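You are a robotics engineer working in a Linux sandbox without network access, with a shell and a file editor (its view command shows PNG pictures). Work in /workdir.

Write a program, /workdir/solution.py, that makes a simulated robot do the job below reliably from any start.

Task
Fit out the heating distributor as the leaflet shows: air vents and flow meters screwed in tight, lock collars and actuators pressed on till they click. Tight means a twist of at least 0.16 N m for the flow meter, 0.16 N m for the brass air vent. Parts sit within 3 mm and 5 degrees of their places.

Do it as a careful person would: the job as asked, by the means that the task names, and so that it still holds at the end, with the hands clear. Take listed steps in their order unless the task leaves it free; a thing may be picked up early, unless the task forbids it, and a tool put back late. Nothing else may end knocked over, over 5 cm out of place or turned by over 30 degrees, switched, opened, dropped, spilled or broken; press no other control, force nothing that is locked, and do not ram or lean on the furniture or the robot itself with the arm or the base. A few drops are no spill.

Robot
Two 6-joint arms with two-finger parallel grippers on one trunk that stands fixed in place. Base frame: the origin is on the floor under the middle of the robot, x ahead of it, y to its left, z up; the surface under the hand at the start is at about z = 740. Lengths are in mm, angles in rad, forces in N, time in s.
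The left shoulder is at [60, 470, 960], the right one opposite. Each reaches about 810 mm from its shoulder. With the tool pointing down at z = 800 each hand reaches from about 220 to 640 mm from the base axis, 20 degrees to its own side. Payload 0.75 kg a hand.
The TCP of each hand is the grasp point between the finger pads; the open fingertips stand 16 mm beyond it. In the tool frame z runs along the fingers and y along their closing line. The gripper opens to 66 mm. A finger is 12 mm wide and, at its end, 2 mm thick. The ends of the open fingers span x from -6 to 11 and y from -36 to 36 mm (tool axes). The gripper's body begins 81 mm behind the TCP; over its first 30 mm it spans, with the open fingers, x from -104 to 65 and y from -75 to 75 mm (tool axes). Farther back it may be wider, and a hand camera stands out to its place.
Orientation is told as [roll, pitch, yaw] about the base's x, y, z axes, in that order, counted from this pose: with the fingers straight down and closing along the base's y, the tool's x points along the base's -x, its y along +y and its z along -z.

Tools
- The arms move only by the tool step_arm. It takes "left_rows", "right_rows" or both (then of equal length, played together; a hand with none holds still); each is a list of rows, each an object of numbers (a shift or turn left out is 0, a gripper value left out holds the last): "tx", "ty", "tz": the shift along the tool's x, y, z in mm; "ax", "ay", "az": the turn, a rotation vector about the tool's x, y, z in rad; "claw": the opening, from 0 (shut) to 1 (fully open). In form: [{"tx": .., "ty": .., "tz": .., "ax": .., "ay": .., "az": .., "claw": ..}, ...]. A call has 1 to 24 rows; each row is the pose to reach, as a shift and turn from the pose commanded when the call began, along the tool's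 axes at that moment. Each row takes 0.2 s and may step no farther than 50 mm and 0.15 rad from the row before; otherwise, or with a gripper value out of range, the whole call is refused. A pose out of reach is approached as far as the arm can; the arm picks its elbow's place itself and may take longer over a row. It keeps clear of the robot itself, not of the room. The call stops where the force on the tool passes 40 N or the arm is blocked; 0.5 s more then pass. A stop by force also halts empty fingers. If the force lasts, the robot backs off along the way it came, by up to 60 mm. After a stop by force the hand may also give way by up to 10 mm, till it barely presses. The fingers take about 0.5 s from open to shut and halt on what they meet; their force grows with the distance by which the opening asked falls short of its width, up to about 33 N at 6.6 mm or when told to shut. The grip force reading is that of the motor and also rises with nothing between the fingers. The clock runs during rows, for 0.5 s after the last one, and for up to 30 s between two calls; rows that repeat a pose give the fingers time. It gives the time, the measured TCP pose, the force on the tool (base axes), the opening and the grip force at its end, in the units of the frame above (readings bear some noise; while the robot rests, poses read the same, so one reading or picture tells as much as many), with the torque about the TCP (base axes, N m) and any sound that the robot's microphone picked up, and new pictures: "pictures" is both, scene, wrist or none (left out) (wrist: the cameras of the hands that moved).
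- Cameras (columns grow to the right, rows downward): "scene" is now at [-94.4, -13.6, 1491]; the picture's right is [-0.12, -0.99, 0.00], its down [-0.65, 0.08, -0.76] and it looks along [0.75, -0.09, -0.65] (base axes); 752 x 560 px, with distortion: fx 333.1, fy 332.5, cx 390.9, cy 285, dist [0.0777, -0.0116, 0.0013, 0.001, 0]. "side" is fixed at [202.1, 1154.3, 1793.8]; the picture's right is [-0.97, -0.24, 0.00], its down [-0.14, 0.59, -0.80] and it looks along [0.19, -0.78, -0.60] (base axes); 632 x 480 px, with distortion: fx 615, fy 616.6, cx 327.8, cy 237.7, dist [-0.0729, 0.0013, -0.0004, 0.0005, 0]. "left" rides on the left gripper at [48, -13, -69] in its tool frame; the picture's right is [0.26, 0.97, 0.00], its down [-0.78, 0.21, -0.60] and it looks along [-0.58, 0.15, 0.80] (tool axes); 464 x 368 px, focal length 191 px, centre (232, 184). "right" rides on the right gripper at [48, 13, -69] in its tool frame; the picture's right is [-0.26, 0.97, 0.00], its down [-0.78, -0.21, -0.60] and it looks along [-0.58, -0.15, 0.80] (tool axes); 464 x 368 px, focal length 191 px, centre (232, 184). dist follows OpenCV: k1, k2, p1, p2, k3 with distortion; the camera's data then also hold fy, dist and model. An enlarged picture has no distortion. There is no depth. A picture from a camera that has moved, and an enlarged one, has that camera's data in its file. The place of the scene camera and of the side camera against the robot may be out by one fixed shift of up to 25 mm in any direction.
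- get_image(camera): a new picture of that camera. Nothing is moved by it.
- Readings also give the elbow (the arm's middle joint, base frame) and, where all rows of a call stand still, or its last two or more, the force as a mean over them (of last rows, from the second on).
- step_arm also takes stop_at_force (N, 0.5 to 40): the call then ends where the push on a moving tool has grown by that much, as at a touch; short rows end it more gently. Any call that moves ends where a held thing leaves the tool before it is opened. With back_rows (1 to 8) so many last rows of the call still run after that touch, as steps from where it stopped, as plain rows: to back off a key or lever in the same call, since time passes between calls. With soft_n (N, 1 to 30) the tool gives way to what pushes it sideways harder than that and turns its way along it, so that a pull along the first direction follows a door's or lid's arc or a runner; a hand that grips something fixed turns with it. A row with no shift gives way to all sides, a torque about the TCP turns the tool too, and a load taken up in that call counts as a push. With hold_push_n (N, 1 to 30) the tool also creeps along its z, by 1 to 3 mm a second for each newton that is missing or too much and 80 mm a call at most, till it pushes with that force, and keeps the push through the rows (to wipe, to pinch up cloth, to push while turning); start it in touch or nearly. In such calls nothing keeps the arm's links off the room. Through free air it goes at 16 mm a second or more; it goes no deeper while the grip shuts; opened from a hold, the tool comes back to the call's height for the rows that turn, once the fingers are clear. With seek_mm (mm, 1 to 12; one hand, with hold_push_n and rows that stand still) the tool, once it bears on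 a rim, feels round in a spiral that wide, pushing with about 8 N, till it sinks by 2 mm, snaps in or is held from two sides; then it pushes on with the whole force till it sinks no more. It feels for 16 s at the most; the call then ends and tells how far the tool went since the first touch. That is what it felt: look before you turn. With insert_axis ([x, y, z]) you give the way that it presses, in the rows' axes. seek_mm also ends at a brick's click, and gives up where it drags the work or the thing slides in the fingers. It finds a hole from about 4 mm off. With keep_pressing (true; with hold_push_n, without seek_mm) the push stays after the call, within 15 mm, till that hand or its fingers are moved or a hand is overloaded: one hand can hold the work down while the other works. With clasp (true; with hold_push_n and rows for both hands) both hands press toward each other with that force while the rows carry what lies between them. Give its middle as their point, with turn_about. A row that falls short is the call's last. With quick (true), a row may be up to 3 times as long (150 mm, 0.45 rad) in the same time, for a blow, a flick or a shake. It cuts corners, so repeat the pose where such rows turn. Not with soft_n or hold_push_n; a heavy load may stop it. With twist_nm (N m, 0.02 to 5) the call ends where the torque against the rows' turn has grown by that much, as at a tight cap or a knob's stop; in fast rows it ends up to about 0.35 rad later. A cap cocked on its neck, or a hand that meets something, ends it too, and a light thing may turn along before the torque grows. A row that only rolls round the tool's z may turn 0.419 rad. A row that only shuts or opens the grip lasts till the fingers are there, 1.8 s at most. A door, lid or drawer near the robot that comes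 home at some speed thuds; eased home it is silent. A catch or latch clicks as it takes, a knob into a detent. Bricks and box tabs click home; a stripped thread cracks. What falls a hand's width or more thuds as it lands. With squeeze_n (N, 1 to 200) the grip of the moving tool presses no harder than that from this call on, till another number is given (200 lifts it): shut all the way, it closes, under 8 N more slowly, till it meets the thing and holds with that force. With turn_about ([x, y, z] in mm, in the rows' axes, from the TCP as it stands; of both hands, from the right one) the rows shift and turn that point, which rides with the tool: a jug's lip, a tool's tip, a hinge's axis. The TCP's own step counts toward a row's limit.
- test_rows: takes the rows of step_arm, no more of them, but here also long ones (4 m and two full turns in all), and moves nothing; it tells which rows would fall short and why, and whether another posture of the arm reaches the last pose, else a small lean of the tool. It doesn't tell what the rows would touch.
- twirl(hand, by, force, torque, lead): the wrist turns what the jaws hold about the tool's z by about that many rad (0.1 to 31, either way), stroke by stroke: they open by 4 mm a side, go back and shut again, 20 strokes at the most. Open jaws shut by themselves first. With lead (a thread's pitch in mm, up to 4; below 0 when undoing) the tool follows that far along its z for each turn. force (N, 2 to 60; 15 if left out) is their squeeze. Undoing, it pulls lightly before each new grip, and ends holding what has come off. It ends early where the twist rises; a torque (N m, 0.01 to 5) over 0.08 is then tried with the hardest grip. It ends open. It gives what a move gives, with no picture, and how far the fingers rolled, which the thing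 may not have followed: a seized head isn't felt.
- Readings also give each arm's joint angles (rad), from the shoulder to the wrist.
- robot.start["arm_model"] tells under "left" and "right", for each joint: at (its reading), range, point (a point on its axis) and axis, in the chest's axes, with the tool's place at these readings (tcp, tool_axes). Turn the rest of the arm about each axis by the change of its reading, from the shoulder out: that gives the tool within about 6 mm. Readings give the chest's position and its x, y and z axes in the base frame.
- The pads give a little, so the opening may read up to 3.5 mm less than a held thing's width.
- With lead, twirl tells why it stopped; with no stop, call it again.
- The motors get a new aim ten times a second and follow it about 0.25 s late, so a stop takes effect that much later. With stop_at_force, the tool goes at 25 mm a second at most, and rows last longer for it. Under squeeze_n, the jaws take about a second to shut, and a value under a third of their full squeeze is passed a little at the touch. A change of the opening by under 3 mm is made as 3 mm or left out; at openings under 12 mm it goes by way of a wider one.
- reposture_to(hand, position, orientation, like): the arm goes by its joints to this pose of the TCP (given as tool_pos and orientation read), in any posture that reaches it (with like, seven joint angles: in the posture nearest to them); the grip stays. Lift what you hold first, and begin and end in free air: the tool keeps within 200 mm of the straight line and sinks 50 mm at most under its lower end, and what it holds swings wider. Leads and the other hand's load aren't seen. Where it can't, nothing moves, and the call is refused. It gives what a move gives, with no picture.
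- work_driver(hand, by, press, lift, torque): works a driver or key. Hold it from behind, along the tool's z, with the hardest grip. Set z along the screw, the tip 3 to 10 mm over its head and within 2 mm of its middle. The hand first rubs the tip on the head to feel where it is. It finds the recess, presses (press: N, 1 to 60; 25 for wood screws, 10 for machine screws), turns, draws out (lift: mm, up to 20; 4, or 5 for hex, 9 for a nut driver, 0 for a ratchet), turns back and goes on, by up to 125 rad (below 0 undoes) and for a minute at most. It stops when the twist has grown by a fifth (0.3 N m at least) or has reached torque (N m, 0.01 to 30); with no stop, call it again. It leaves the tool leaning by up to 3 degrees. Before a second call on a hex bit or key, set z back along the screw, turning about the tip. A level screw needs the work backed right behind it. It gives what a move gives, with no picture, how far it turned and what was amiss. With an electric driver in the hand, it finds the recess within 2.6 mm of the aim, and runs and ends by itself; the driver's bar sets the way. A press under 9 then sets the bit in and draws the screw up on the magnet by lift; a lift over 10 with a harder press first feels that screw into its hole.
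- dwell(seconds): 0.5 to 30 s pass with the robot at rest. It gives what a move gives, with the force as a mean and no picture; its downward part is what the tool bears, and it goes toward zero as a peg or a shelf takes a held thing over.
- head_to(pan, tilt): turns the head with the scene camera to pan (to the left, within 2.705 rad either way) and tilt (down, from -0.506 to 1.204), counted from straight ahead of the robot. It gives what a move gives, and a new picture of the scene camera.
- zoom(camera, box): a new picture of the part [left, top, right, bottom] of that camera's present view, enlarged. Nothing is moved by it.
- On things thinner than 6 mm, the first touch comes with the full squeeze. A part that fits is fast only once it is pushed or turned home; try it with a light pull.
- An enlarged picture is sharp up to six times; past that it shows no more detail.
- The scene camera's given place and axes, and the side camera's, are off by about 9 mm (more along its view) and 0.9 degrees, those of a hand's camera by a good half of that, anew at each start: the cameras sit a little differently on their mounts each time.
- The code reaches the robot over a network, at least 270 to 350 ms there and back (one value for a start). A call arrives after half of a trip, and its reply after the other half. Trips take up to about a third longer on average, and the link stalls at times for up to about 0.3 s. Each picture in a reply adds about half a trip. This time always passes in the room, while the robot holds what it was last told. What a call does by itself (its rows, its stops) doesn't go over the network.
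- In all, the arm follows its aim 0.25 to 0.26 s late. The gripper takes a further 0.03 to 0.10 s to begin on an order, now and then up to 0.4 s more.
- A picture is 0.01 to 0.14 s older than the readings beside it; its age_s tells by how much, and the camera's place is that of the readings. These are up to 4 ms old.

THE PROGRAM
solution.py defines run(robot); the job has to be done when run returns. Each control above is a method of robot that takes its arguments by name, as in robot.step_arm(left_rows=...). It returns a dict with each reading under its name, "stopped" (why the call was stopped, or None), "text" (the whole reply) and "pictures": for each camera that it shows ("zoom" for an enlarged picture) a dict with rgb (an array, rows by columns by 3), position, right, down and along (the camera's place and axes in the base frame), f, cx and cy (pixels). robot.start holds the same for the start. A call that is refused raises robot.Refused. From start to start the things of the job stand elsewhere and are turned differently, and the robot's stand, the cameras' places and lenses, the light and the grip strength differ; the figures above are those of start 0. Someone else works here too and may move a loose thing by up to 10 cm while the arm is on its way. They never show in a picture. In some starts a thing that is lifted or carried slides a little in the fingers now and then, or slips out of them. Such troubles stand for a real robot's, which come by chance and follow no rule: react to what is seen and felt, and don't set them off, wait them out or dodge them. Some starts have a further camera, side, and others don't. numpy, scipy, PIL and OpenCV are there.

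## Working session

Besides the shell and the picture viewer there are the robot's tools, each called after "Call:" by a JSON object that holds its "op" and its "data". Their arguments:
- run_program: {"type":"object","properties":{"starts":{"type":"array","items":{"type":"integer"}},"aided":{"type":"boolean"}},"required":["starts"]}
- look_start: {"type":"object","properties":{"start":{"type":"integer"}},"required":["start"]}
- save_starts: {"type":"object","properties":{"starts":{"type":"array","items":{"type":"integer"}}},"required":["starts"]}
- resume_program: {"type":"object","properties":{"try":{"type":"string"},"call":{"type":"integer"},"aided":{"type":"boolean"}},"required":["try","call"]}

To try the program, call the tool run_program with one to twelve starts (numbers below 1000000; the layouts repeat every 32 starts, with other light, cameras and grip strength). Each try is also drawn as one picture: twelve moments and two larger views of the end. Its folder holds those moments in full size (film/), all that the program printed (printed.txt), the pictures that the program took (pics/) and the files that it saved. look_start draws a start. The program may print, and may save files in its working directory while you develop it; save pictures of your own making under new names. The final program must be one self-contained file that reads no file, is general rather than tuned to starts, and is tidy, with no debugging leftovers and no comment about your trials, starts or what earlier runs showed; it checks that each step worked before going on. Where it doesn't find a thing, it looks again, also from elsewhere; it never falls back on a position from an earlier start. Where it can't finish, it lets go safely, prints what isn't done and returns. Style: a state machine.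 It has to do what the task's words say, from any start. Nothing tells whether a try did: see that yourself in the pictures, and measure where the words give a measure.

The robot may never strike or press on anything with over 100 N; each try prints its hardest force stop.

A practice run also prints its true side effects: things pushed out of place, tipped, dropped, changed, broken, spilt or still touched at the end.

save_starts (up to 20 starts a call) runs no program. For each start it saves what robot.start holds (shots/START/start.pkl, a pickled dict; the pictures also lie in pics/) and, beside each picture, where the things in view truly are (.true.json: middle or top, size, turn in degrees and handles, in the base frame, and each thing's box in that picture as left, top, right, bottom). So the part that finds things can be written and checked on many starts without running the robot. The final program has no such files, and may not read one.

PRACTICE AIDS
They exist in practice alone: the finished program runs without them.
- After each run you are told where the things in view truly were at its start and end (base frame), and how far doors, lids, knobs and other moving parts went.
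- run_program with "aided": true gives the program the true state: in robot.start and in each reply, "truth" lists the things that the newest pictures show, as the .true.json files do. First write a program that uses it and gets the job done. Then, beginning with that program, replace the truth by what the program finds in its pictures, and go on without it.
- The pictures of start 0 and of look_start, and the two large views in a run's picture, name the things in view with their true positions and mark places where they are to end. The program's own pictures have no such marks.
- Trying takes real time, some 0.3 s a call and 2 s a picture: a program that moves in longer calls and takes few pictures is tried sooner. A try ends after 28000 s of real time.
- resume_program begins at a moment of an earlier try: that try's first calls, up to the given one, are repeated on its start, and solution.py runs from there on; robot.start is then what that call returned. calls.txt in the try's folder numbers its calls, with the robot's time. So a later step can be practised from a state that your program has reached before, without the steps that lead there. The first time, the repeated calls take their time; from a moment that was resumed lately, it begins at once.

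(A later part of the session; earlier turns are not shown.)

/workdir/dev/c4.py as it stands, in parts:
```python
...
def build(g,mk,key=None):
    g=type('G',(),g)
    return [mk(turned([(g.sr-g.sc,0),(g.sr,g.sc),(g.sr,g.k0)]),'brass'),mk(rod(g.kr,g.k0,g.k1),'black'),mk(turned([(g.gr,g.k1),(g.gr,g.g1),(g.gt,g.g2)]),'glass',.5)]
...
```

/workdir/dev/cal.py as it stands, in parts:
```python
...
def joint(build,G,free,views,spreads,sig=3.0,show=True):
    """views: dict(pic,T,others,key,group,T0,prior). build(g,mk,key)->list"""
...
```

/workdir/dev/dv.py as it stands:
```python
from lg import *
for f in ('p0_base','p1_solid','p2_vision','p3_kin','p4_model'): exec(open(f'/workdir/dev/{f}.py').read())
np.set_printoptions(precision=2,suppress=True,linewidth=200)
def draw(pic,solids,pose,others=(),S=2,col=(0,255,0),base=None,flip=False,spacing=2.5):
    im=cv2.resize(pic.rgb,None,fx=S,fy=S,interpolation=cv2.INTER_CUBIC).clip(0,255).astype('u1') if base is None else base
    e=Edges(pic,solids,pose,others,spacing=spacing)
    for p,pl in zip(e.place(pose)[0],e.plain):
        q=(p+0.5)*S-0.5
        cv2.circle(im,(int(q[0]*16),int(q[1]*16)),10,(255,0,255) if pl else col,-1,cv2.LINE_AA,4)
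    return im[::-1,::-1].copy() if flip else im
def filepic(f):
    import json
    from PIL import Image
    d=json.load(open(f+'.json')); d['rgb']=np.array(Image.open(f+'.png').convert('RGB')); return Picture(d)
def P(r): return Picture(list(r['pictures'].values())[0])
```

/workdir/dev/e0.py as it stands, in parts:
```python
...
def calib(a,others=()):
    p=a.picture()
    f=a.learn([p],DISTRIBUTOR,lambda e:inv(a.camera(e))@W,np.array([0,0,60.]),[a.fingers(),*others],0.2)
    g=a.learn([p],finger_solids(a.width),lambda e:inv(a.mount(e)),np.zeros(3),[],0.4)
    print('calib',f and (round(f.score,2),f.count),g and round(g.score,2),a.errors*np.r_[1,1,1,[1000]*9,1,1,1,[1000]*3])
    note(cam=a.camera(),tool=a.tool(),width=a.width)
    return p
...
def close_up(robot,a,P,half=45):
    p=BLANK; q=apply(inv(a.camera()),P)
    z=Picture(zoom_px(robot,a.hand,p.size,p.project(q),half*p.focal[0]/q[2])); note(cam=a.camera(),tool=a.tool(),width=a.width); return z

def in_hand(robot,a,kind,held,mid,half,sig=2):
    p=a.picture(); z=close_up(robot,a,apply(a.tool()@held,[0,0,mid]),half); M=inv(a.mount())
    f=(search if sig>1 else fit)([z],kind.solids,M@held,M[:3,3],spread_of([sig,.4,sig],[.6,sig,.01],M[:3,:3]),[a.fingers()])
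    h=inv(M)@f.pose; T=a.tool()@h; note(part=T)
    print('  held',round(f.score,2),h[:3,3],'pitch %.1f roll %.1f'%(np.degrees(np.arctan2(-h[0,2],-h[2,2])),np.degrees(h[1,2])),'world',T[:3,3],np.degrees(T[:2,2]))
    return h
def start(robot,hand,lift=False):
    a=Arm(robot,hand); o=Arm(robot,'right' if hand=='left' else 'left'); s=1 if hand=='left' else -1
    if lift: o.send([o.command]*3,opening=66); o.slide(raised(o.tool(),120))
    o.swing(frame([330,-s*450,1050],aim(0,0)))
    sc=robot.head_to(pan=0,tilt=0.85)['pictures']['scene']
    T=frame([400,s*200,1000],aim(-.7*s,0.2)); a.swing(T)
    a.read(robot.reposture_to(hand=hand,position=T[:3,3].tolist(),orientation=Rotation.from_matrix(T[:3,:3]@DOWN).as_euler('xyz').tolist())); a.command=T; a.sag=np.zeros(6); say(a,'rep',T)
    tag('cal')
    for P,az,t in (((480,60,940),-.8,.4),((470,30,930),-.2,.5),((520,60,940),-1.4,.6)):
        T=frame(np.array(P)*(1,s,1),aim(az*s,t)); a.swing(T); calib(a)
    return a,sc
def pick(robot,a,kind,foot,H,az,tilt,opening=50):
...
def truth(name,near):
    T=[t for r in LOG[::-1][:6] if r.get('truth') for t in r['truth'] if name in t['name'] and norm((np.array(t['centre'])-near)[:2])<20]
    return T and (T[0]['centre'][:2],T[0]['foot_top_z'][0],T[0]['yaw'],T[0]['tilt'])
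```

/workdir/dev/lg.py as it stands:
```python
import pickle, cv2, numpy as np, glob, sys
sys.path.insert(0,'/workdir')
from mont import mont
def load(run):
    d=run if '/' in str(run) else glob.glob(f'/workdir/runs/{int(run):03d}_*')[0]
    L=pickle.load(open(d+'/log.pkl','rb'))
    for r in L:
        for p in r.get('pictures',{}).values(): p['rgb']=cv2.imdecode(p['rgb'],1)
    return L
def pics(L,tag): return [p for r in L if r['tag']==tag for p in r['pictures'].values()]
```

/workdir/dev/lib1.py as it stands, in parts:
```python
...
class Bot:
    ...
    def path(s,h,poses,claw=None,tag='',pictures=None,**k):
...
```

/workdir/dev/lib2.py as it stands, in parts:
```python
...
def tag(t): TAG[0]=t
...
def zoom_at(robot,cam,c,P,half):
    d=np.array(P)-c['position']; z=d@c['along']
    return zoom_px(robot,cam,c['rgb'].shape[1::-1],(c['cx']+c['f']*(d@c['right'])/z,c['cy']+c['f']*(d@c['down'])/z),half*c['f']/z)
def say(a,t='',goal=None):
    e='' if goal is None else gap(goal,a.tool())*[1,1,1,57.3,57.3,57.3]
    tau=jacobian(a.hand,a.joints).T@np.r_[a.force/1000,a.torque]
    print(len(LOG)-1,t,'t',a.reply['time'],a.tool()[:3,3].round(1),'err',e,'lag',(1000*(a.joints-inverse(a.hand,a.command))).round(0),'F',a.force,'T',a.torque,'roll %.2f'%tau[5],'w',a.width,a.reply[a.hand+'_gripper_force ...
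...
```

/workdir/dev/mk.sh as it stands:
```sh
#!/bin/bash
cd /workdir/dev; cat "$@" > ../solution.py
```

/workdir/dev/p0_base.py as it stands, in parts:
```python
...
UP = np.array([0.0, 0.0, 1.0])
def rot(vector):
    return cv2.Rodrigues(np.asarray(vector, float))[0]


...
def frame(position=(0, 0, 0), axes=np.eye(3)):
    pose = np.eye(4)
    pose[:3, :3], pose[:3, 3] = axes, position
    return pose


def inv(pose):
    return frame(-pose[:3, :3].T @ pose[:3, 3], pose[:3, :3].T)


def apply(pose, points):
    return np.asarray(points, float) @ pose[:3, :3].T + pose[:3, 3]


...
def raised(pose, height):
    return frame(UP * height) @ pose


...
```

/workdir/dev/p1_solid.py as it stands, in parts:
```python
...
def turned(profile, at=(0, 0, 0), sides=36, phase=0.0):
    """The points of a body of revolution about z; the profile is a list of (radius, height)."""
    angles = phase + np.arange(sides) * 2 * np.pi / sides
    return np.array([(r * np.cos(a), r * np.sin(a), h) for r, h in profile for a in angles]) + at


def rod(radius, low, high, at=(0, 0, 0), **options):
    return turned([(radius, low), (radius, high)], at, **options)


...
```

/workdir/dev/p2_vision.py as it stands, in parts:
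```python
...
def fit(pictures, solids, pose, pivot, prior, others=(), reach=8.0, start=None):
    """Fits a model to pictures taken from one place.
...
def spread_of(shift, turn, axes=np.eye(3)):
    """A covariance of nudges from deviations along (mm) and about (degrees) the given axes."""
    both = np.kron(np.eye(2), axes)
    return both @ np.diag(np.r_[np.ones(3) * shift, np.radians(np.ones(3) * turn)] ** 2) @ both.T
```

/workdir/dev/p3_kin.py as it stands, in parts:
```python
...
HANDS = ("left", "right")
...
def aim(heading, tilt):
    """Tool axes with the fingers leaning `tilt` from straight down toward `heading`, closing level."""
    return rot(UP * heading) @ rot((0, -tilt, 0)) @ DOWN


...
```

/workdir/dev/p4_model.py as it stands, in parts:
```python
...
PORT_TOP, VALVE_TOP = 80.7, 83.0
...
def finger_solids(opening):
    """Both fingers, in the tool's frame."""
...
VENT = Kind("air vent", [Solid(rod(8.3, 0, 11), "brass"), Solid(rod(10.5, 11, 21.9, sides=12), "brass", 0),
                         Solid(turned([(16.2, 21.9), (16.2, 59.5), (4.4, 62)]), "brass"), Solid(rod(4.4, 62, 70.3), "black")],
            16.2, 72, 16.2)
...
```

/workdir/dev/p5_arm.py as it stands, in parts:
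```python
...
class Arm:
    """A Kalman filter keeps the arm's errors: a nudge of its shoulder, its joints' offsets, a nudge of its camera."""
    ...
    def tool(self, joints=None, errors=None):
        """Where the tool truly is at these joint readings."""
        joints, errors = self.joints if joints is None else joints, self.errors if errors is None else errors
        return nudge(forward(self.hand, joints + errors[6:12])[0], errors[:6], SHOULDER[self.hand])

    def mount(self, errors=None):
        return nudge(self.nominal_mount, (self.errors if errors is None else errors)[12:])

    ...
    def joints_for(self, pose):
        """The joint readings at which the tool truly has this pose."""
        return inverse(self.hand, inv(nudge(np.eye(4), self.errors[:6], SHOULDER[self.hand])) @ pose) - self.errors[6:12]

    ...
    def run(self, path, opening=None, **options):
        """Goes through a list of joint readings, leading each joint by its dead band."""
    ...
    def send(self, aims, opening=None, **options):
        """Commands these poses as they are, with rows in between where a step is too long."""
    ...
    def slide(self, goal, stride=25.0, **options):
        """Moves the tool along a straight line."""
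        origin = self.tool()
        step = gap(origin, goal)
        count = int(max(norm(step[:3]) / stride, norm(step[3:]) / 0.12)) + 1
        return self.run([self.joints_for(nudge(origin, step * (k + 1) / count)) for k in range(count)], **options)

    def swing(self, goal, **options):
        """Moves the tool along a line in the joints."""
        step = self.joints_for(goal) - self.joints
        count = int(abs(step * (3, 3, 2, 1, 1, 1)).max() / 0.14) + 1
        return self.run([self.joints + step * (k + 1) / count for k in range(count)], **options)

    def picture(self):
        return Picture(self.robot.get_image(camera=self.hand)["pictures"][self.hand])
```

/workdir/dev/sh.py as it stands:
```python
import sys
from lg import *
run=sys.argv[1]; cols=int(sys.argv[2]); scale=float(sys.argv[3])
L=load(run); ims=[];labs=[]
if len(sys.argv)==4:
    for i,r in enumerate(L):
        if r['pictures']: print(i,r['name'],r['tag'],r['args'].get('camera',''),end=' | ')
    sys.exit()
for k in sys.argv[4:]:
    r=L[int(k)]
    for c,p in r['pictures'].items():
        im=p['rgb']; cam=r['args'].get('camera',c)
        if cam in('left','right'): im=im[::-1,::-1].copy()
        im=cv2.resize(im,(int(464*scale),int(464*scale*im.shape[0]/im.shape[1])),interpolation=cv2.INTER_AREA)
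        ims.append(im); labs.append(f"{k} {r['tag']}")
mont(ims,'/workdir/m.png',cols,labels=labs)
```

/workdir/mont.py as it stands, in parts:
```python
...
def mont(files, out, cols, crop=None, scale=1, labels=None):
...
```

```bash
cd /workdir/dev; grep -v calib ../runs/011_start0/printed.txt | cut -c1-230 | sed 's/err  lag/lag/' | sed -n 2,48p; python3 sh.py 11 1 1 | tr '|' '\n' | grep zoom | tr '\n' ' '
```

```text
find 0.54 [ 493.18 -334.18  739.17] [0. 0. 1.]
find 0.57 [ 492.21 -334.39  739.94] [0.01 0.01 1.  ]
23 at t 320.6 [ 492.4 -334.7  762.5] err [ 0.05 -0.57  0.54 -0.06 -0.06 -0.01] lag [ -3.   2.   9. -15.   7.  12.] F [-7.1 -1.   3.1] T [0.12 0.14 0.22] roll -0.09 w 60.1 0.1
24 shut t 322.2 [ 493.1 -333.6  762.5] err [ 0.74  0.5   0.54 -0.12 -0.4   0.11] lag [-0.  3.  8. -8.  3.  3.] F [-3.6 -1.4  3.3] T [0.17 0.12 0.18] roll -0.05 w 33.1 32.4
  held 0.38 [15.56  0.52 15.73] pitch 35.7 roll -0.6 world [ 489.65 -336.49  870.55] [0.53 0.9 ]
31 down t 334.1 [503.   47.6 922.2] err [ 0.31  0.06 -0.32 -0.24 -0.04 -0.33] lag [ 1. 57. -6. -7. 14.  6.] F [13.8 16.4  0.8] T [-0.19  0.26  0.01] roll 0.02 w 32.8 30.9
33 down t 335.9 [503.9  47.4 917.5] err [ 1.22 -0.18  4.91  0.36 -0.25  0.1 ] lag [ 4.  9. -6. -5. 12.  4.] F [1.  2.3 3.7] T [-0.28  0.13 -0.05] roll -0.01 w 32.8 31.1
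35 down t 337.6 [503.   47.8 907.5] err [ 0.34  0.3  -1.04  0.22 -0.07  0.11] lag [-2.  9.  0.  3.  3. -5.] F [ 0.4 -0.6  2.7] T [-0.07  0.13  0.  ] roll 0.03 w 32.8 30.6
  held 0.42 [16.44  0.57 15.14] pitch 36.4 roll -0.9 world [499.78  44.63 885.62] [0.71 0.14]
40 in 58 t 340.4 [502.8  47.4 900.1] err [-0.37 -0.74 -0.58 -0.08  0.36 -0.22] lag [-2. 51. -2.  3. 12. -0.] F [12.1 14.6 -0.7] T [-0.23  0.17  0.  ] roll -0.02 w 32.8 31.1
    ([502.0, 46.0], 877.0, -143.0, 1)
42 in 45 t 342.0 [502.7  47.4 887.7] err [-0.41 -0.8   0.01 -0.15  0.09  0.12] lag [-3.  7.  1.  4. 12.  2.] F [ 0.  -0.8  2.2] T [-0.18  0.21 -0.06] roll 0.07 w 32.8 31.7
    ([502.0, 45.0], 865.0, -143.0, 1)
44 in 35 t 343.5 [503.5  48.9 880.3] err [ 0.3   0.72  2.61  0.16 -0.42  0.11] lag [-1.  3.  1. -0.  7. -4.] F [1.1 1.1 9.8] T [-0.22  0.32  0.01] roll 0.04 w 32.8 31.0
    ([502.0, 47.0], 858.0, -143.0, 2)
46 in 25 t 345.3 [503.7  50.  879.8] err [ 0.56  1.87 12.15  0.78 -0.65 -0.15] lag [  6. -13.  -2.  -9.  10.   3.] F [-5.  -4.2 16.6] T [-0.34  0.19  0.02] roll -0.07 w 32.8 31.0
    ([502.0, 47.0], 858.0, -143.0, 4)
48 in 17 t 346.9 [504.8  50.7 877.2] err [ 1.68  2.58 17.52  1.37 -1.05  0.27] lag [  4. -38.  -1.  -0.   4.  -1.] F [-5.1 -6.3 19.4] T [-0.33  0.24 -0.04] roll 0.00 w 33.1 31.4
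    ([501.0, 47.0], 858.0, -144.0, 2)
50 in 10 t 348.5 [502.6  48.1 838.6] err [ -0.59  -0.08 -14.04  -0.13   0.46   0.13] lag [ -2. -17.   3.  12. -12. -11.] F [ 2.2  1.2 11. ] T [-0.13  0.28 -0.02] roll 0.08 w 32.8 30.5
    ([499.0, 44.0], 822.0, -145.0, 0)
52 in 5 t 350.1 [502.1  47.9 838.7] err [-1.06 -0.25 -8.92 -0.45  0.39 -0.4 ] lag [  1.  40.  -0.  -1. -13.   6.] F [ 7.4  8.3 -4.6] T [ 0.37 -0.14  0.  ] roll 0.09 w 32.8 30.7
    ([499.0, 44.0], 822.0, -146.0, 1)
54 in 0 t 351.6 [502.2  48.  838.8] err [-0.98 -0.19 -3.84 -0.17  0.24  0.27] lag [ 5. 44.  3.  3. -8. -0.] F [15.9 20.2 -3.7] T [-0.2   0.13 -0.02] roll -0.01 w 32.8 30.6
    ([499.0, 44.0], 822.0, -145.0, 0)
  held 0.37 [15.8   0.69  9.83] pitch 36.6 roll -1.0 world [497.31  42.97 821.54] [0.43 0.28]
58 press t 354.7 [502.3  47.9 839. ] lag [  6.  22.   7.  -3. -13.   9.] F [ 3.6  7.5 -1.2] T [ 0.25 -0.06  0.  ] roll 0.07 w 32.8 30.6
    dq [ 1. -2.  5. -6. -5.  9.] ([499.0, 44.0], 822.0, -145.0, 0)
60 press t 356.3 [502.3  47.8 839.1] lag [  4.   2.   8.  10. -14.  -6.] F [1.3 4.1 2.6] T [-0.03 -0.04  0.  ] roll -0.03 w 32.8 31.1
    dq [-1. -2.  5.  7. -6. -5.] ([499.0, 44.0], 822.0, -145.0, 0)
62 press t 357.8 [502.5  47.8 838.6] lag [  5. -17.   8.   4. -16.   3.] F [-1.2  0.6  9.6] T [-0.14  0.27 -0.02] roll 0.08 w 32.8 30.7
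    dq [-1. -2.  5.  1. -8.  4.] ([499.0, 44.0], 822.0, -145.0, 0)
64 press t 359.4 [502.7  47.9 838.6] lag [  5. -36.   5.   5. -13.   1.] F [-3.5 -3.  16.7] T [-0.02  0.07 -0.04] roll 0.05 w 32.8 30.5
    dq [-1.  0.  2.  2. -5.  1.] ([499.0, 44.0], 822.0, -145.0, 0)
   >> 65 heard: snap
66 press t 360.9 [502.9  48.3 831.9] lag [  4. -42.   0.   6. -19.  -2.] F [-1.3 -0.3 15.4] T [0.08 0.14 0.02] roll 0.07 w 33.1 31.8
    dq [ -1.  14.  -3.   3. -11.  -2.] ([500.0, 45.0], 817.0, -145.0, 0)
68 press t 362.5 [503.1  48.3 831.7] lag [  5. -61.  -1.  -0. -19.   5.] F [-9.1 -9.3 21.8] T [ 0.27 -0.14 -0.03] roll 0.07 w 32.8 31.4
    dq [ -0.  15.  -4.  -3. -10.   5.] ([500.0, 45.0], 817.0, -145.0, 0)
70 press t 364.1 [502.9  48.3 828.1] lag [  5. -73.  -6.   1. -17.  -0.] F [-6.2 -5.1 25.3] T [-0.21  0.18 -0.03] roll 0.02 w 33.1 32.4
    dq [-0. 22. -9. -2. -9. -0.] ([500.0, 45.0], 817.0, -145.0, 0)
  held 0.38 [10.42  0.65  5.96] pitch 35.9 roll -1.2 world [497.64  43.87 816.13] [0.35 0.05]
find 0.39 [ 586.03 -370.69  740.37] [-0.  0.  1.]
find 0.47 [ 585.75 -369.96  741.57] [-0.  0.  1.]
82 at t 383.0 [ 585.9 -369.6  787.1] err [0.2  0.25 0.49 0.04 0.02 0.14] lag [-4.  5. 12. -5. 11. -1.] F [-7.1 -1.1  4.4] T [0.06 0.18 0.17] roll -0.04 w 65.9 0.1
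83 shut t 384.7 [ 587.8 -369.3  787.1] err [ 2.16  0.6   0.5  -0.08 -0.3  -0.32] lag [-1.  6. 10. -3.  0.  3.] F [-6.6 -1.8  2.9] T [0.1  0.22 0.15] roll 0.00 w 41.8 32.7
  held 0.46 [27.62 -0.17 37.62] pitch 33.8 roll 0.4 world [ 585.97 -372.72  870.78] [-0.99 -0.38]
 28 zoom pick right   38 zoom port right   56 zoom port right   73 zoom port right   87 zoom pick right   97 zoom valve right   116 zoom valve right  
```

```bash
cd /workdir/dev; python3 sh.py 11 4 0.9 28 38 45 49 56 73 87 97 100 116 114 115
```

```text
(no output)
```

View /workdir/m.png

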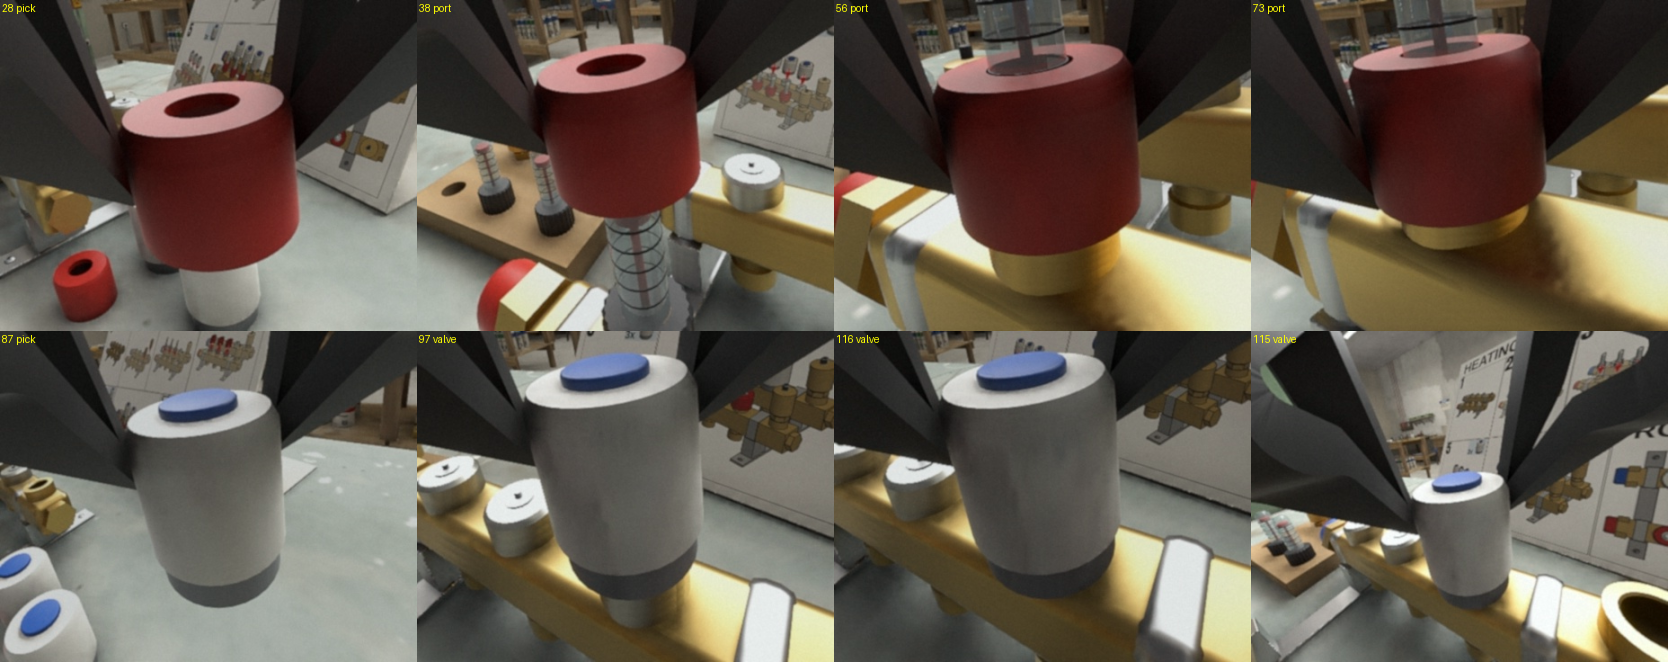

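```bash
cd /workdir/dev; cat > e8.py <<'EOF'
def place(robot,a,kind,held,port,A0,deep,name):
    at=lambda h,az: frame(port+UP*h,rot(UP*az))@inv(held)
    a.swing(at(50,A0))
    for d in (25,12,5):
        a.slide(at(d,A0))
        if d in (12,5): calib(a,[(kind.solids,inv(a.mount())@held)])
    held=in_hand(robot,a,kind,held,20,60,1)
    for d in deep:
        a.slide(at(d,A0)); a.picture(); say(a,'in %d'%d,at(d,A0)); print('   ',truth(name,port))
    held=in_hand(robot,a,kind,held,20,60,1)
    return held
def main(robot):
    a,sc=start(robot,'left')
    held=pick(robot,a,VENT,np.array([632,204,751.]),52,-.45,.55,56)
    held=in_hand(robot,a,VENT,held,32,70); close_up(robot,a,apply(a.tool()@held,[0,0,10]),25)
    port=apply(W,[-50,0,PORT_TOP]); tag('park')
    held=place(robot,a,VENT,held,port,-.8,(0,-4,-8,-11,-14),'vent')
    a.send([a.command]*3,opening=56); a.picture(); print('released',truth('vent',port)); a.slide(raised(a.tool(),70)); a.picture()
    a,sc=start(robot,'right')
    held=pick(robot,a,VENT,port-UP*11,52,.8,.55,56)
    held=in_hand(robot,a,VENT,held,32,70)
    port=apply(W,[50,-121.7,PORT_TOP]); tag('port'); A0,A1=.56+.85,.56-.85
    at=lambda h,az: frame(port+UP*h,rot(UP*az))@inv(held)
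    held=place(robot,a,VENT,held,port,A0,(0,-3,-6),'vent')
    tag('screw'); z=-3.5
    for k in range(20):
        sag=a.sag.copy()
        r=a.run([a.joints_for(at(z,az))+[0,.015*(k<2),0,0,0,0] for az in np.linspace(A0,A1,14)[1:]],twist_nm=0.2)
        a.sag=sag
        az=np.arctan2(*(a.tool()@held)[1::-1,0])
        if k<2 or k>9: say(a,'turned %.0f'%np.degrees(A0-az)); a.picture(); print('   ',truth('vent',port))
        stop=r['stopped']
        a.run([a.joints]*2,opening=46)
        held=inv(frame(UP*(48-z),aim(0,.55)))
        a.run([a.joints_for(at(z+2,x)) for x in np.linspace(az,A0,13)[1:]]); a.slide(at(z,A0))
        a.send([a.command]*3,opening=0)
        held=inv(a.tool())@frame(port+UP*z,rot(UP*A0))
        if stop: break
    close_up(robot,a,port+UP*20,55)
    for x in np.linspace(A0,A0-.7,11)[1:]:
        a.run([a.joints_for(at(z,x))]); a.sag=sag.copy(); a.picture(); print('step %.0f'%np.degrees(A0-x),a.torque,truth('vent',port))
    close_up(robot,a,port+UP*20,55)
EOF
sed -i 's/((480,60,940),-.8,.4),((470,30,930),-.2,.5),((520,60,940),-1.4,.6)/((480,60,945),-.8,.4),((460,40,940),-.2,.5),((520,70,945),-1.4,.6)/' e0.py
./mk.sh p0_base.py p1_solid.py p2_vision.py p3_kin.py p4_model.py p5_arm.py lib2.py e0.py e8.py; python3 -c "import sys; sys.path.insert(0,'..'); import solution"
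```

```text
(no output)
```

Call:
{"op": "run_program", "data": {"starts": [0], "aided": true}}

```text
start 0: the program ran to its end; ended at 341 s after 198 calls; force stops 0; side effects: hm vent2 is still touched; picture: runs/012_start0/film.png
truly, at the start (base frame, mm): brass air vent middle [624.0, 274.0, 787.0], turned -83.0 degrees; brass air vent middle [632.0, 204.0, 787.0], turned -83.0 degrees; flow meter middle [553.0, 291.0, 788.0], turned -83.0 degrees; flow meter middle [560.0, 231.0, 788.0], turned -83.0 degrees; flow meter middle [567.0, 171.0, 788.0], turned -83.0 degrees; red lock collar middle [491.0, -183.0, 753.0], turned -96.0 degrees; red lock collar middle [489.0, -335.0, 753.0], turned -123.0 degrees; red lock collar middle [386.0, -388.0, 753.0], turned -74.0 degrees; white valve actuator middle [551.0, -188.0, 767.0], turned -98.0 degrees; white valve actuator middle [545.0, -253.0, 767.0], turned -82.0 degrees; white valve actuator middle [583.0, -370.0, 767.0], turned -69.0 degrees
truly, at the end (base frame, mm): brass air vent middle [624.0, 274.0, 787.0], turned -83.0 degrees; brass air vent middle [600.0, -132.0, 847.0], turned -69.0 degrees; flow meter middle [553.0, 291.0, 788.0], turned -83.0 degrees; flow meter middle [560.0, 231.0, 788.0], turned -83.0 degrees; flow meter middle [567.0, 171.0, 788.0], turned -83.0 degrees; red lock collar middle [491.0, -183.0, 753.0], turned -96.0 degrees; red lock collar middle [489.0, -335.0, 753.0], turned -123.0 degrees; red lock collar middle [386.0, -388.0, 753.0], turned -74.0 degrees; white valve actuator middle [551.0, -188.0, 767.0], turned -98.0 degrees; white valve actuator middle [545.0, -253.0, 767.0], turned -82.0 degrees; white valve actuator middle [583.0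, -370.0, 767.0], turned -69.0 degrees; leaflet middle [816.0, -91.0, 873.0], turned -101.0 degrees; drilled wooden block middle [594.0, 235.0, 751.0], turned -83.0 degrees
0.01 -0.01 -0.03] lag [-2. 10. 17.  1. -5.  1.] F [6.5 3.4 1.2] T [-0.07  0.32  0.06] roll 0.10 w 31.7 33.2
    ([600.0, -132.0], 816.0, -69.0, 0)
92 in -6 t 127.0 [ 600.5 -128.2  865.9] err [-0.11  0.56  1.15  0.12 -0.03 -0.15] lag [ 4.  7. 17.  2. -5.  4.] F [-0.1  1.9  1.9] T [-0.13  0.14 -0.04] roll 0.09 w 31.7 33.0
    ([600.0, -132.0], 816.0, -69.0, 0)
  held 0.29 [27.74  0.17 41.78] pitch 30.4 roll -0.3 world [ 600.13 -130.47  815.77] [-0.03 -0.65]
95 turned 98 t 133.4 [ 603.8 -132.6  865.8] err  lag [-3.  2. 11.  2. -4.  4.] F [-0.7 -1.4  2.9] T [0.28 0.11 0.09] roll 0.04 w 31.3 33.1
    ([600.0, -132.0], 816.0, -167.0, 0)
101 turned 98 t 146.3 [ 601.3 -131.4  868.5] err  lag [-2. -5.  8.  2. -2. -7.] F [-12.3 -11.    5.4] T [0.28 0.03 0.15] roll 0.01 w 31.7 33.2
    ([600.0, -132.0], 816.0, 96.0, 0)
147 turned 97 t 262.1 [ 600.2 -131.2  868.9] err  lag [ -6.   1.  21.   7. -13.  -9.] F [ -9.6 -10.5   0.9] T [ 0.24 -0.03  0.14] roll 0.01 w 31.7 32.5
    ([600.0, -132.0], 812.0, -65.0, 0)
153 turned 97 t 275.6 [ 599.9 -131.2  868.4] err  lag [ -5.  -0.  28.   3. -15. -11.] F [-10.7 -10.2   0.8] T [-0.06 -0.09  0.13] roll -0.13 w 31.7 33.0
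    ([600.0, -132.0], 812.0, -163.0, 0)
159 turned 97 t 288.5 [ 600.4 -131.5  869.6] err  lag [ -5.  -3.  28.   1. -15.  -2.] F [ -9.9 -10.3   0.7] T [0.2  0.04 0.2 ] roll -0.07 w 31.7 33.2
    ([600.0, -132.0], 812.0, 100.0, 0)
165 turned 97 t 302.4 [ 600.7 -131.6  867.9] err  lag [ -4.  -0.  28.   3. -16. -12.] F [ -9.1 -10.1  -0.6] T [-0.06 -0.17  0.12] roll -0.10 w 31.7 33.2
    ([600.0, -132.0], 811.0, 1.0, 0)
   >> 171 stopped in row 11 (right hand): the torque grew by the amount asked; the commanded pose is now the measured one
171 turned 72 t 315.8 [ 600.5 -131.   870.3] err  lag [0. 0. 0. 0. 0. 0.] F [7.2 5.3 4.7] T [-0.26  0.2  -0.33] roll 0.16 w 31.7 32.6
    ([600.0, -132.0], 811.0, -69.0, 0)
step 4 [-0.01  0.36  0.69] ([600.0, -132.0], 811.0, -69.0, 0)
step 8 [-0.02  0.07  0.36] ([600.0, -132.0], 811.0, -69.0, 0)
step 12 [-0.15  0.11  0.45] ([600.0, -132.0], 811.0, -69.0, 0)
step 16 [-0.18  0.22  0.53] ([600.0, -132.0], 811.0, -69.0, 0)
step 20 [0.01 0.34 0.68] ([600.0, -132.0], 811.0, -69.0, 0)
step 24 [0.05 0.18 0.48] ([600.0, -132.0], 811.0, -69.0, 0)
step 28 [-0.16  0.16  0.42] ([600.0, -132.0], 811.0, -69.0, 0)
step 32 [-0.1   0.23  0.44] ([600.0, -132.0], 811.0, -69.0, 0)
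step 36 [-0.24  0.25  0.38] ([600.0, -132.0], 811.0, -69.0, 0)
step 40 [-0.09  0.16  0.51] ([600.0, -132.0], 811.0, -69.0, 0)
```

```bash
cd /workdir/dev; grep -v calib ../runs/012_start0/printed.txt | cut -c1-200 | sed 's/err  lag/lag/' | sed -n 2,32p; python3 sh.py 12 1 1 | tr '|' '\n' | grep zoom | tr '\n' ' ';  python3 sh.py 12 4 0.9 $(python3 sh.py 12 1 1 | tr '|' '\n' | grep zoom | awk '{print $1}' | head -8)
```

```text
find 0.45 [633.35 203.52 750.87] [-0.  0.  1.]
find 0.48 [633.19 203.65 751.68] [-0. -0.  1.]
22 at t 39.6 [633.2 204.2 802.5] err [ 0.08  0.64 -1.2   0.21  0.33 -0.01] lag [-2.  5. 12. -1.  7.  5.] F [-12.7   6.1   2.4] T [-0.1  -0.17  0.03] roll -0.03 w 56.2 0.1
23 shut t 41.3 [634.  204.1 802.2] err [ 0.87  0.52 -1.51  0.06  0.28  0.04] lag [-1.  7. 10. -4.  6.  7.] F [-9.5  3.5  2.5] T [-0.02 -0.14 -0.03] roll 0.05 w 31.3 32.6
  held 0.35 [26.31  0.1  42.44] pitch 29.9 roll -0.3 world [633.2  203.3  885.32] [-1.64  0.62]
  held 0.31 [26.49  0.22 42.3 ] pitch 30.1 roll -0.4 world [499.54 -10.91 826.5 ] [ 0.   -0.08]
38 in 0 t 56.2 [500.8 -10.6 871.4] err [-0.65  0.47  0.77  0.05 -0.13 -0.24] lag [-4. 10.  1.  5.  7. -6.] F [ 1.2 -2.4  2.9] T [ 0.18  0.1  -0.01] roll 0.03 w 31.7 33.3
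    ([499.0, -9.0], 820.0, -104.0, 1)
40 in -4 t 57.8 [502.1 -10.4 866.3] err [ 0.57  0.67 -0.33 -0.07  0.    0.28] lag [-3. 10.  9.  7.  5. -5.] F [-3.8  4.9  0.5] T [ 0.19  0.12 -0.05] roll 0.06 w 31.7 32.7
    ([500.0, -10.0], 816.0, -104.0, 1)
42 in -8 t 59.4 [501.2 -11.2 863.3] err [-0.25 -0.15  0.76 -0.11  0.05 -0.11] lag [ 3.  8.  0.  2.  6. -7.] F [ 2.8 -2.2  2.7] T [ 0.2   0.12 -0.03] roll 0.05 w 31.7 33.4
    ([499.0, -10.0], 812.0, -104.0, 1)
44 in -11 t 60.9 [501.7 -12.  861.2] err [ 0.2  -0.94  1.63 -0.13 -0.36 -0.21] lag [ 2.  6.  0. -0.  2.  2.] F [ 2.3 -1.8  4.8] T [0.17 0.17 0.02] roll -0.02 w 31.7 32.9
    ([500.0, -11.0], 811.0, -104.0, 1)
46 in -14 t 62.4 [502.5 -12.4 861.3] err [ 1.02 -1.35  4.71 -0.37 -0.52 -0.01] lag [-5.  1. -2.  8.  1. -1.] F [ 1.4 -3.9 11.3] T [0.39 0.18 0.  ] roll 0.07 w 31.7 32.5
    ([501.0, -12.0], 811.0, -104.0, 0)
  held 0.33 [26.6   0.16 42.98] pitch 30.7 roll -0.2 world [501.79 -11.8  810.75] [0.07 0.07]
released ([501.0, -12.0], 811.0, -104.0, 0)
60 rep t 84.8 [ 398.9 -200.3  993.4] err [-1.1  -0.3  -6.6  -0.99  0.82  0.13] lag [ 3. 14.  1. -5.  7.  2.] F [-1.4 -1.6  0.1] T [ 0.01 -0.07  0.  ] roll -0.01 w 65.9 0.1
find 0.33 [501.09 -11.36 809.38] [-0.  0.  1.]
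find 0.32 [502.91  -9.67 809.41] [-0. -0.  1.]
73 at t 107.4 [502.5  -9.8 861.4] err [-0.39 -0.1  -0.   -0.   -0.19 -0.15] lag [-2.  3. 21. -4.  2.  4.] F [-8.9 -8.4  1. ] T [-0.18  0.24 -0.06] roll 0.07 w 56.2 0.0
74 shut t 109.0 [502.6  -8.6 860.8] err [-0.31  1.12 -0.62 -0.14 -0.33 -0.04] lag [-0.  8. 15. -8.  4.  6.] F [-5.6 -7.2  1.1] T [0.01 0.07 0.  ] roll 0.03 w 31.7 32.3
  held 0.34 [28.46 -0.17 42.3 ] pitch 32.1 roll -0.1 world [501.56 -11.   942.09] [0.54 0.12]
  held 0.28 [28.1   0.13 41.48] pitch 30.9 roll -0.2 world [ 598.45 -129.83  824.39] [ 0.01 -1.35]
88 in 0 t 123.8 [ 600.4 -128.   872.3] err [-0.19  0.79  1.57  0.16  0.12  0.09] lag [-3. 10. 17.  1. -3. -4.] F [-17.7  -8.7  -1.3] T [ 0.16 -0.2  -0.1 ] roll 0.00 w 31.7 33.0
    ([600.0, -132.0], 823.0, -69.0, 0)
90 in -3 t 125.3 [ 600.3 -128.3  866. ] err [-0.32  0.47 -1.76  0.01 -0.01 -0.03] lag [-2. 10. 17.  1. -5.  1.] F [6.5 3.4 1.2] T [-0.07  0.32  0.06] roll 0.10 w 31.7 33.2
    ([600.0, -132.0], 816.0, -69.0, 0)
92 in -6 t 127.0 [ 600.5 -128.2  865.9] err [-0.11  0.56  1.15  0.12 -0.03 -0.15] lag [ 4.  7. 17.  2. -5.  4.] F [-0.1  1.9  1.9] T [-0.13  0.14 -0.04] roll 0.09 w 31.7 33.0
    ([600.0, -132.0], 816.0, -69.0, 0)
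 27 zoom pick left   28 zoom pick left   36 zoom park left   48 zoom park left   78 zoom pick right   86 zoom port right   94 zoom port right   177 zoom screw right   198 zoom screw right  
```

View /workdir/m.png

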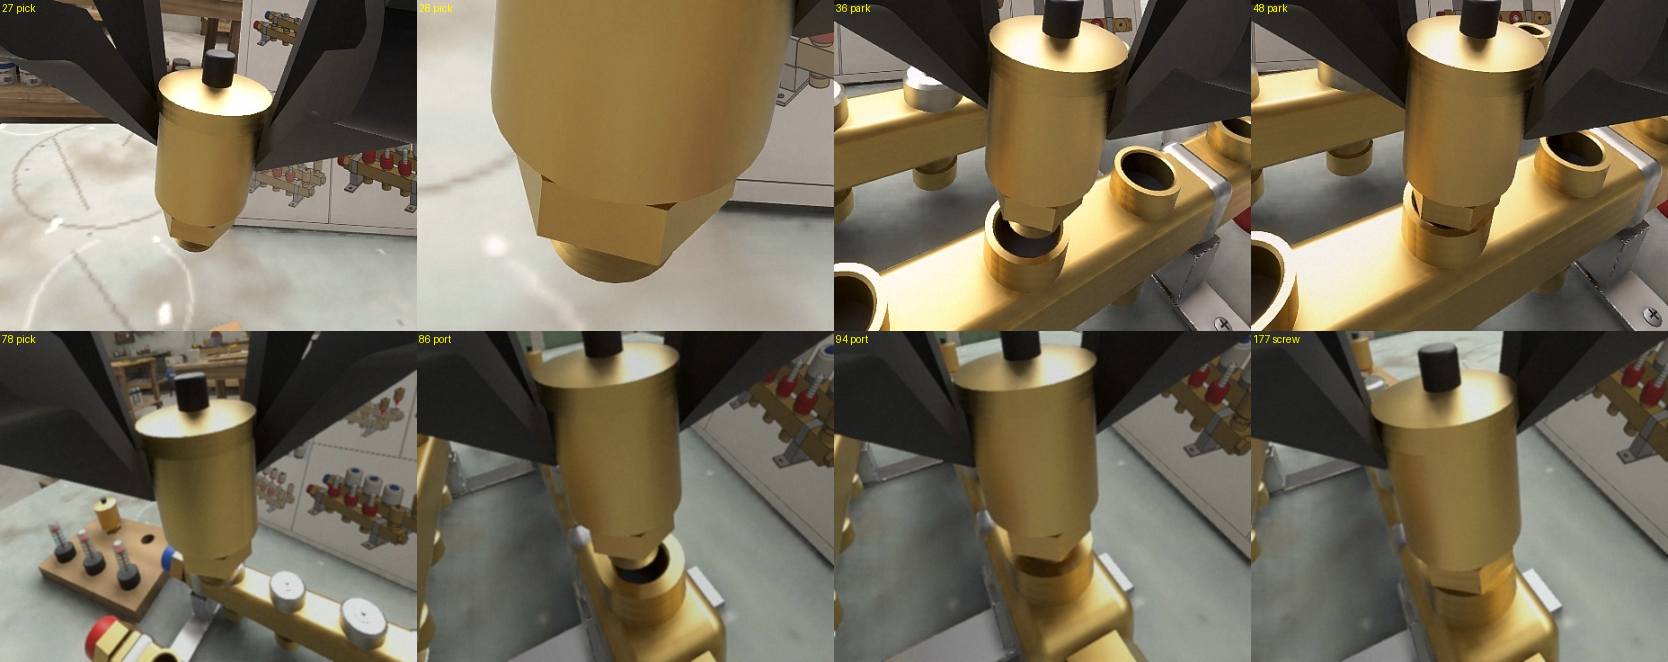

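```bash
cd /workdir/dev; cat > c5.py <<'EOF'
from cal import *
import sys
def calib(name,G,build,free,items):
    views=[]; S=build(G,Solid)
    for run,i in items:
        L=LL[run]; n=L[i]['notes']; p=P(L[i]); M=inv(n['cam'])@n['tool']; F=[(finger_solids(n['width']+1.0),M)]
        part=n['part'] if 'part' in n else L[i-1]['notes']['part']
        T=inv(n['cam'])@part; pr=spread_of([2,.4,2],[.6,2,.01],M[:3,:3])
        f=fit([p],S,T,M[:3,3],pr,F)
        views.append(dict(pic=p,T=f.pose,others=F,T0=T,prior=pr,pivot=M[:3,3],cam=n['cam'],i=i))
    joint(build,G,free,views,(4,3,3,2,2,1.5,1.5,1,1),sig=1,show=False)
    for v in views: print(v['i'],round(v['score'],2),(v['cam']@v['T'])[:3,3],np.degrees((v['cam']@v['T'])[:2,2]))
    S=build(G,Solid)
    return [draw(v['pic'],S,v['T'],v['others'],S=1.2,flip=True,spacing=4) for v in views]
LL={r:load(r) for r in (10,11,12)}
def bv(g,mk,key=None):
    g=type('G',(),g)
    return [mk(rod(g.sr,0,10),'brass'),mk(rod(11,10,18,sides=12),'brass',0),mk(turned([(g.r0,18),(g.r,g.h0),(g.r,g.h1)]),'brass'),mk(turned([(g.lr,g.h1),(g.lr,g.h2),(5,g.h3)]),'brass')]
def bc(g,mk,key=None):
    g=type('G',(),g)
    return [mk(turned([(g.r0,0),(g.r,g.h0),(g.r1,26)]),'red'),mk(rod(g.q,26,26.05),'hole')]
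def ba(g,mk,key=None):
    g=type('G',(),g)
    return [mk(rod(g.r0,0,g.h0),'grey'),mk(turned([(g.r,g.h0),(g.r,g.h1),(g.r1,g.h2)]),'white'),mk(rod(g.q,g.h2,g.h3),'blue')]
ims=calib('v',dict(sr=8.1,r0=13,r=16,h0=21.5,h1=54,lr=16.5,h2=60,h3=62.5),bv,['sr','r','h0','h1','h2'],[(12,i) for i in (27,28,36,48,78,86,94)])[1:5]
ims+=calib('c',dict(r0=17.5,r=17.5,h0=23,r1=16.2,q=7.6),bc,['r0','h0','r1','q'],[(11,i) for i in (28,38,56,73)])
ims+=calib('a',dict(r0=20,h0=10,r=21.5,h1=47,r1=19,h2=52,q=11,h3=55),ba,['r0','h0','h1','r1','h2','q','h3'],[(11,i) for i in (87,97,116)])
mont(ims[:3]+ims[4:7]+ims[8:],'../m.png',3)
EOF
python3 c5.py
```

```text
sr=7.95~0.07, r=15.81~0.03, h0=21.15~0.10, h1=52.74~0.15, h2=58.89~0.14
27 0.4 [632.   203.77 886.33] [-1.06  0.44]
28 0.38 [631.79 203.82 886.57] [-1.09  0.44]
36 0.32 [498.42 -10.15 827.67] [ 0.5  -0.31]
48 0.31 [500.56 -10.91 812.64] [-0.1   0.26]
78 0.29 [500.8  -11.54 944.05] [-0.45 -0.78]
86 0.28 [ 598.24 -131.    825.46] [-0.03 -1.18]
94 0.28 [ 599.85 -131.74  816.82] [ 0.02 -0.31]

r0=17.09~0.05, h0=22.64~0.15, r1=15.87~0.04, q=7.39~0.04
28 0.51 [ 490.41 -336.03  870.03] [-0.89  0.12]
38 0.57 [500.66  44.88 885.04] [-0.76 -0.07]
56 0.55 [498.03  43.13 820.96] [-0.23  0.46]
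73 0.48 [498.5   44.26 815.55] [-0.46 -0.13]

r0=19.36~0.07, h0=11.05~0.13, h1=47.89~0.30, r1=19.56~0.06, h2=52.07~0.14, q=10.76~0.04, h3=54.95~0.14
87 0.6 [ 585.85 -372.88  870.11] [-0.77 -0.18]
97 0.61 [599.21 -64.2  826.64] [0.27 0.19]
116 0.57 [600.12 -64.7  807.84] [-0.22 -0.03]
```

View /workdir/m.png

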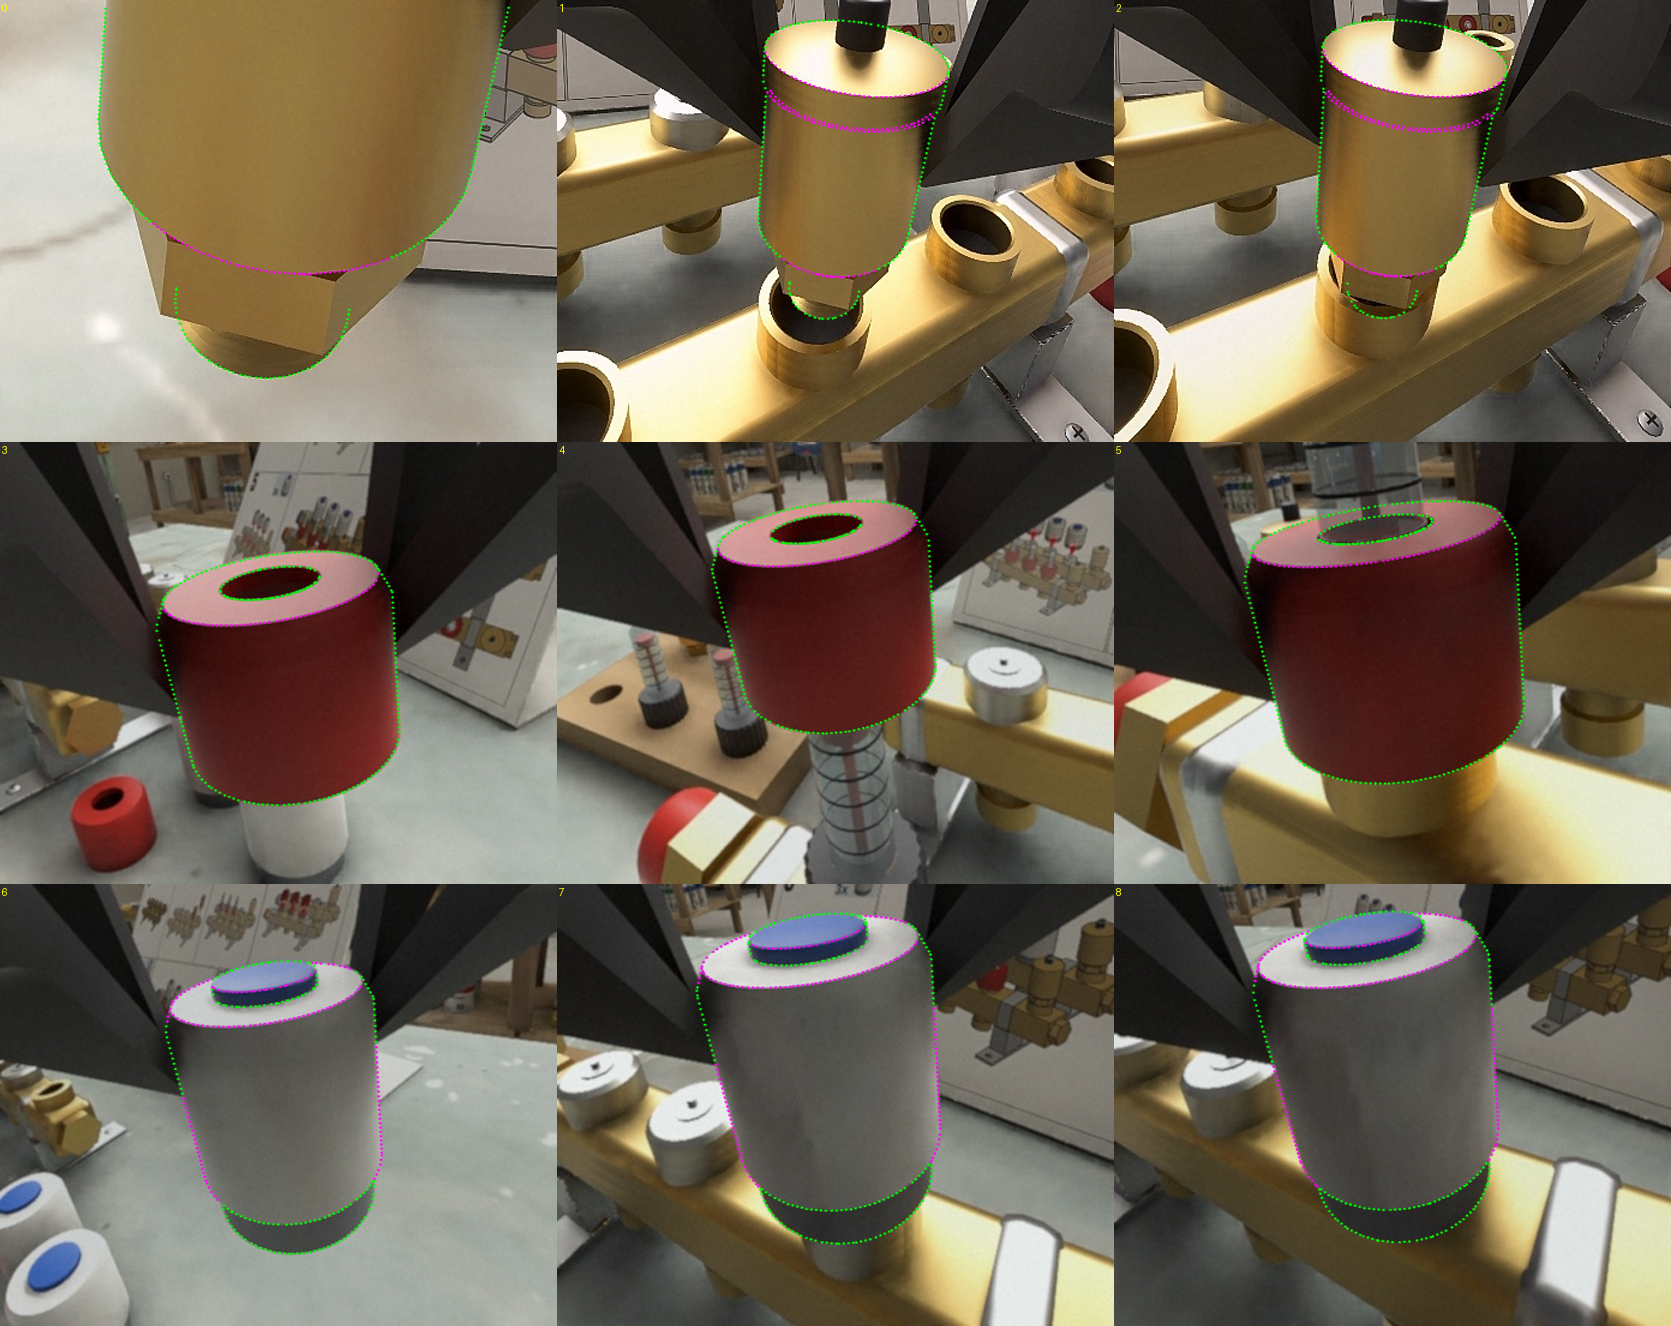

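```bash
cd /workdir/dev; cat > e9.py <<'EOF'
def main(robot):
    arms=[Arm(robot,h) for h in HANDS]
    for a,s in zip(arms,(1,-1)): a.swing(frame([300,s*560,1060],aim(0,0)))
    tag('scene'); sc=robot.head_to(pan=0,tilt=0.85)['pictures']['scene']
    for t,P,half in (('dist',[550,-10,790],210),('L',[530,290,770],270),('R',[530,-290,770],270),('wide',[560,0,850],560)):
        tag(t); zoom_at(robot,'scene',sc,P,half)
EOF
./mk.sh p0_base.py p1_solid.py p2_vision.py p3_kin.py p4_model.py p5_arm.py lib2.py e0.py e9.py; python3 -c "import sys; sys.path.insert(0,'..'); import solution"
```

```text
(no output)
```

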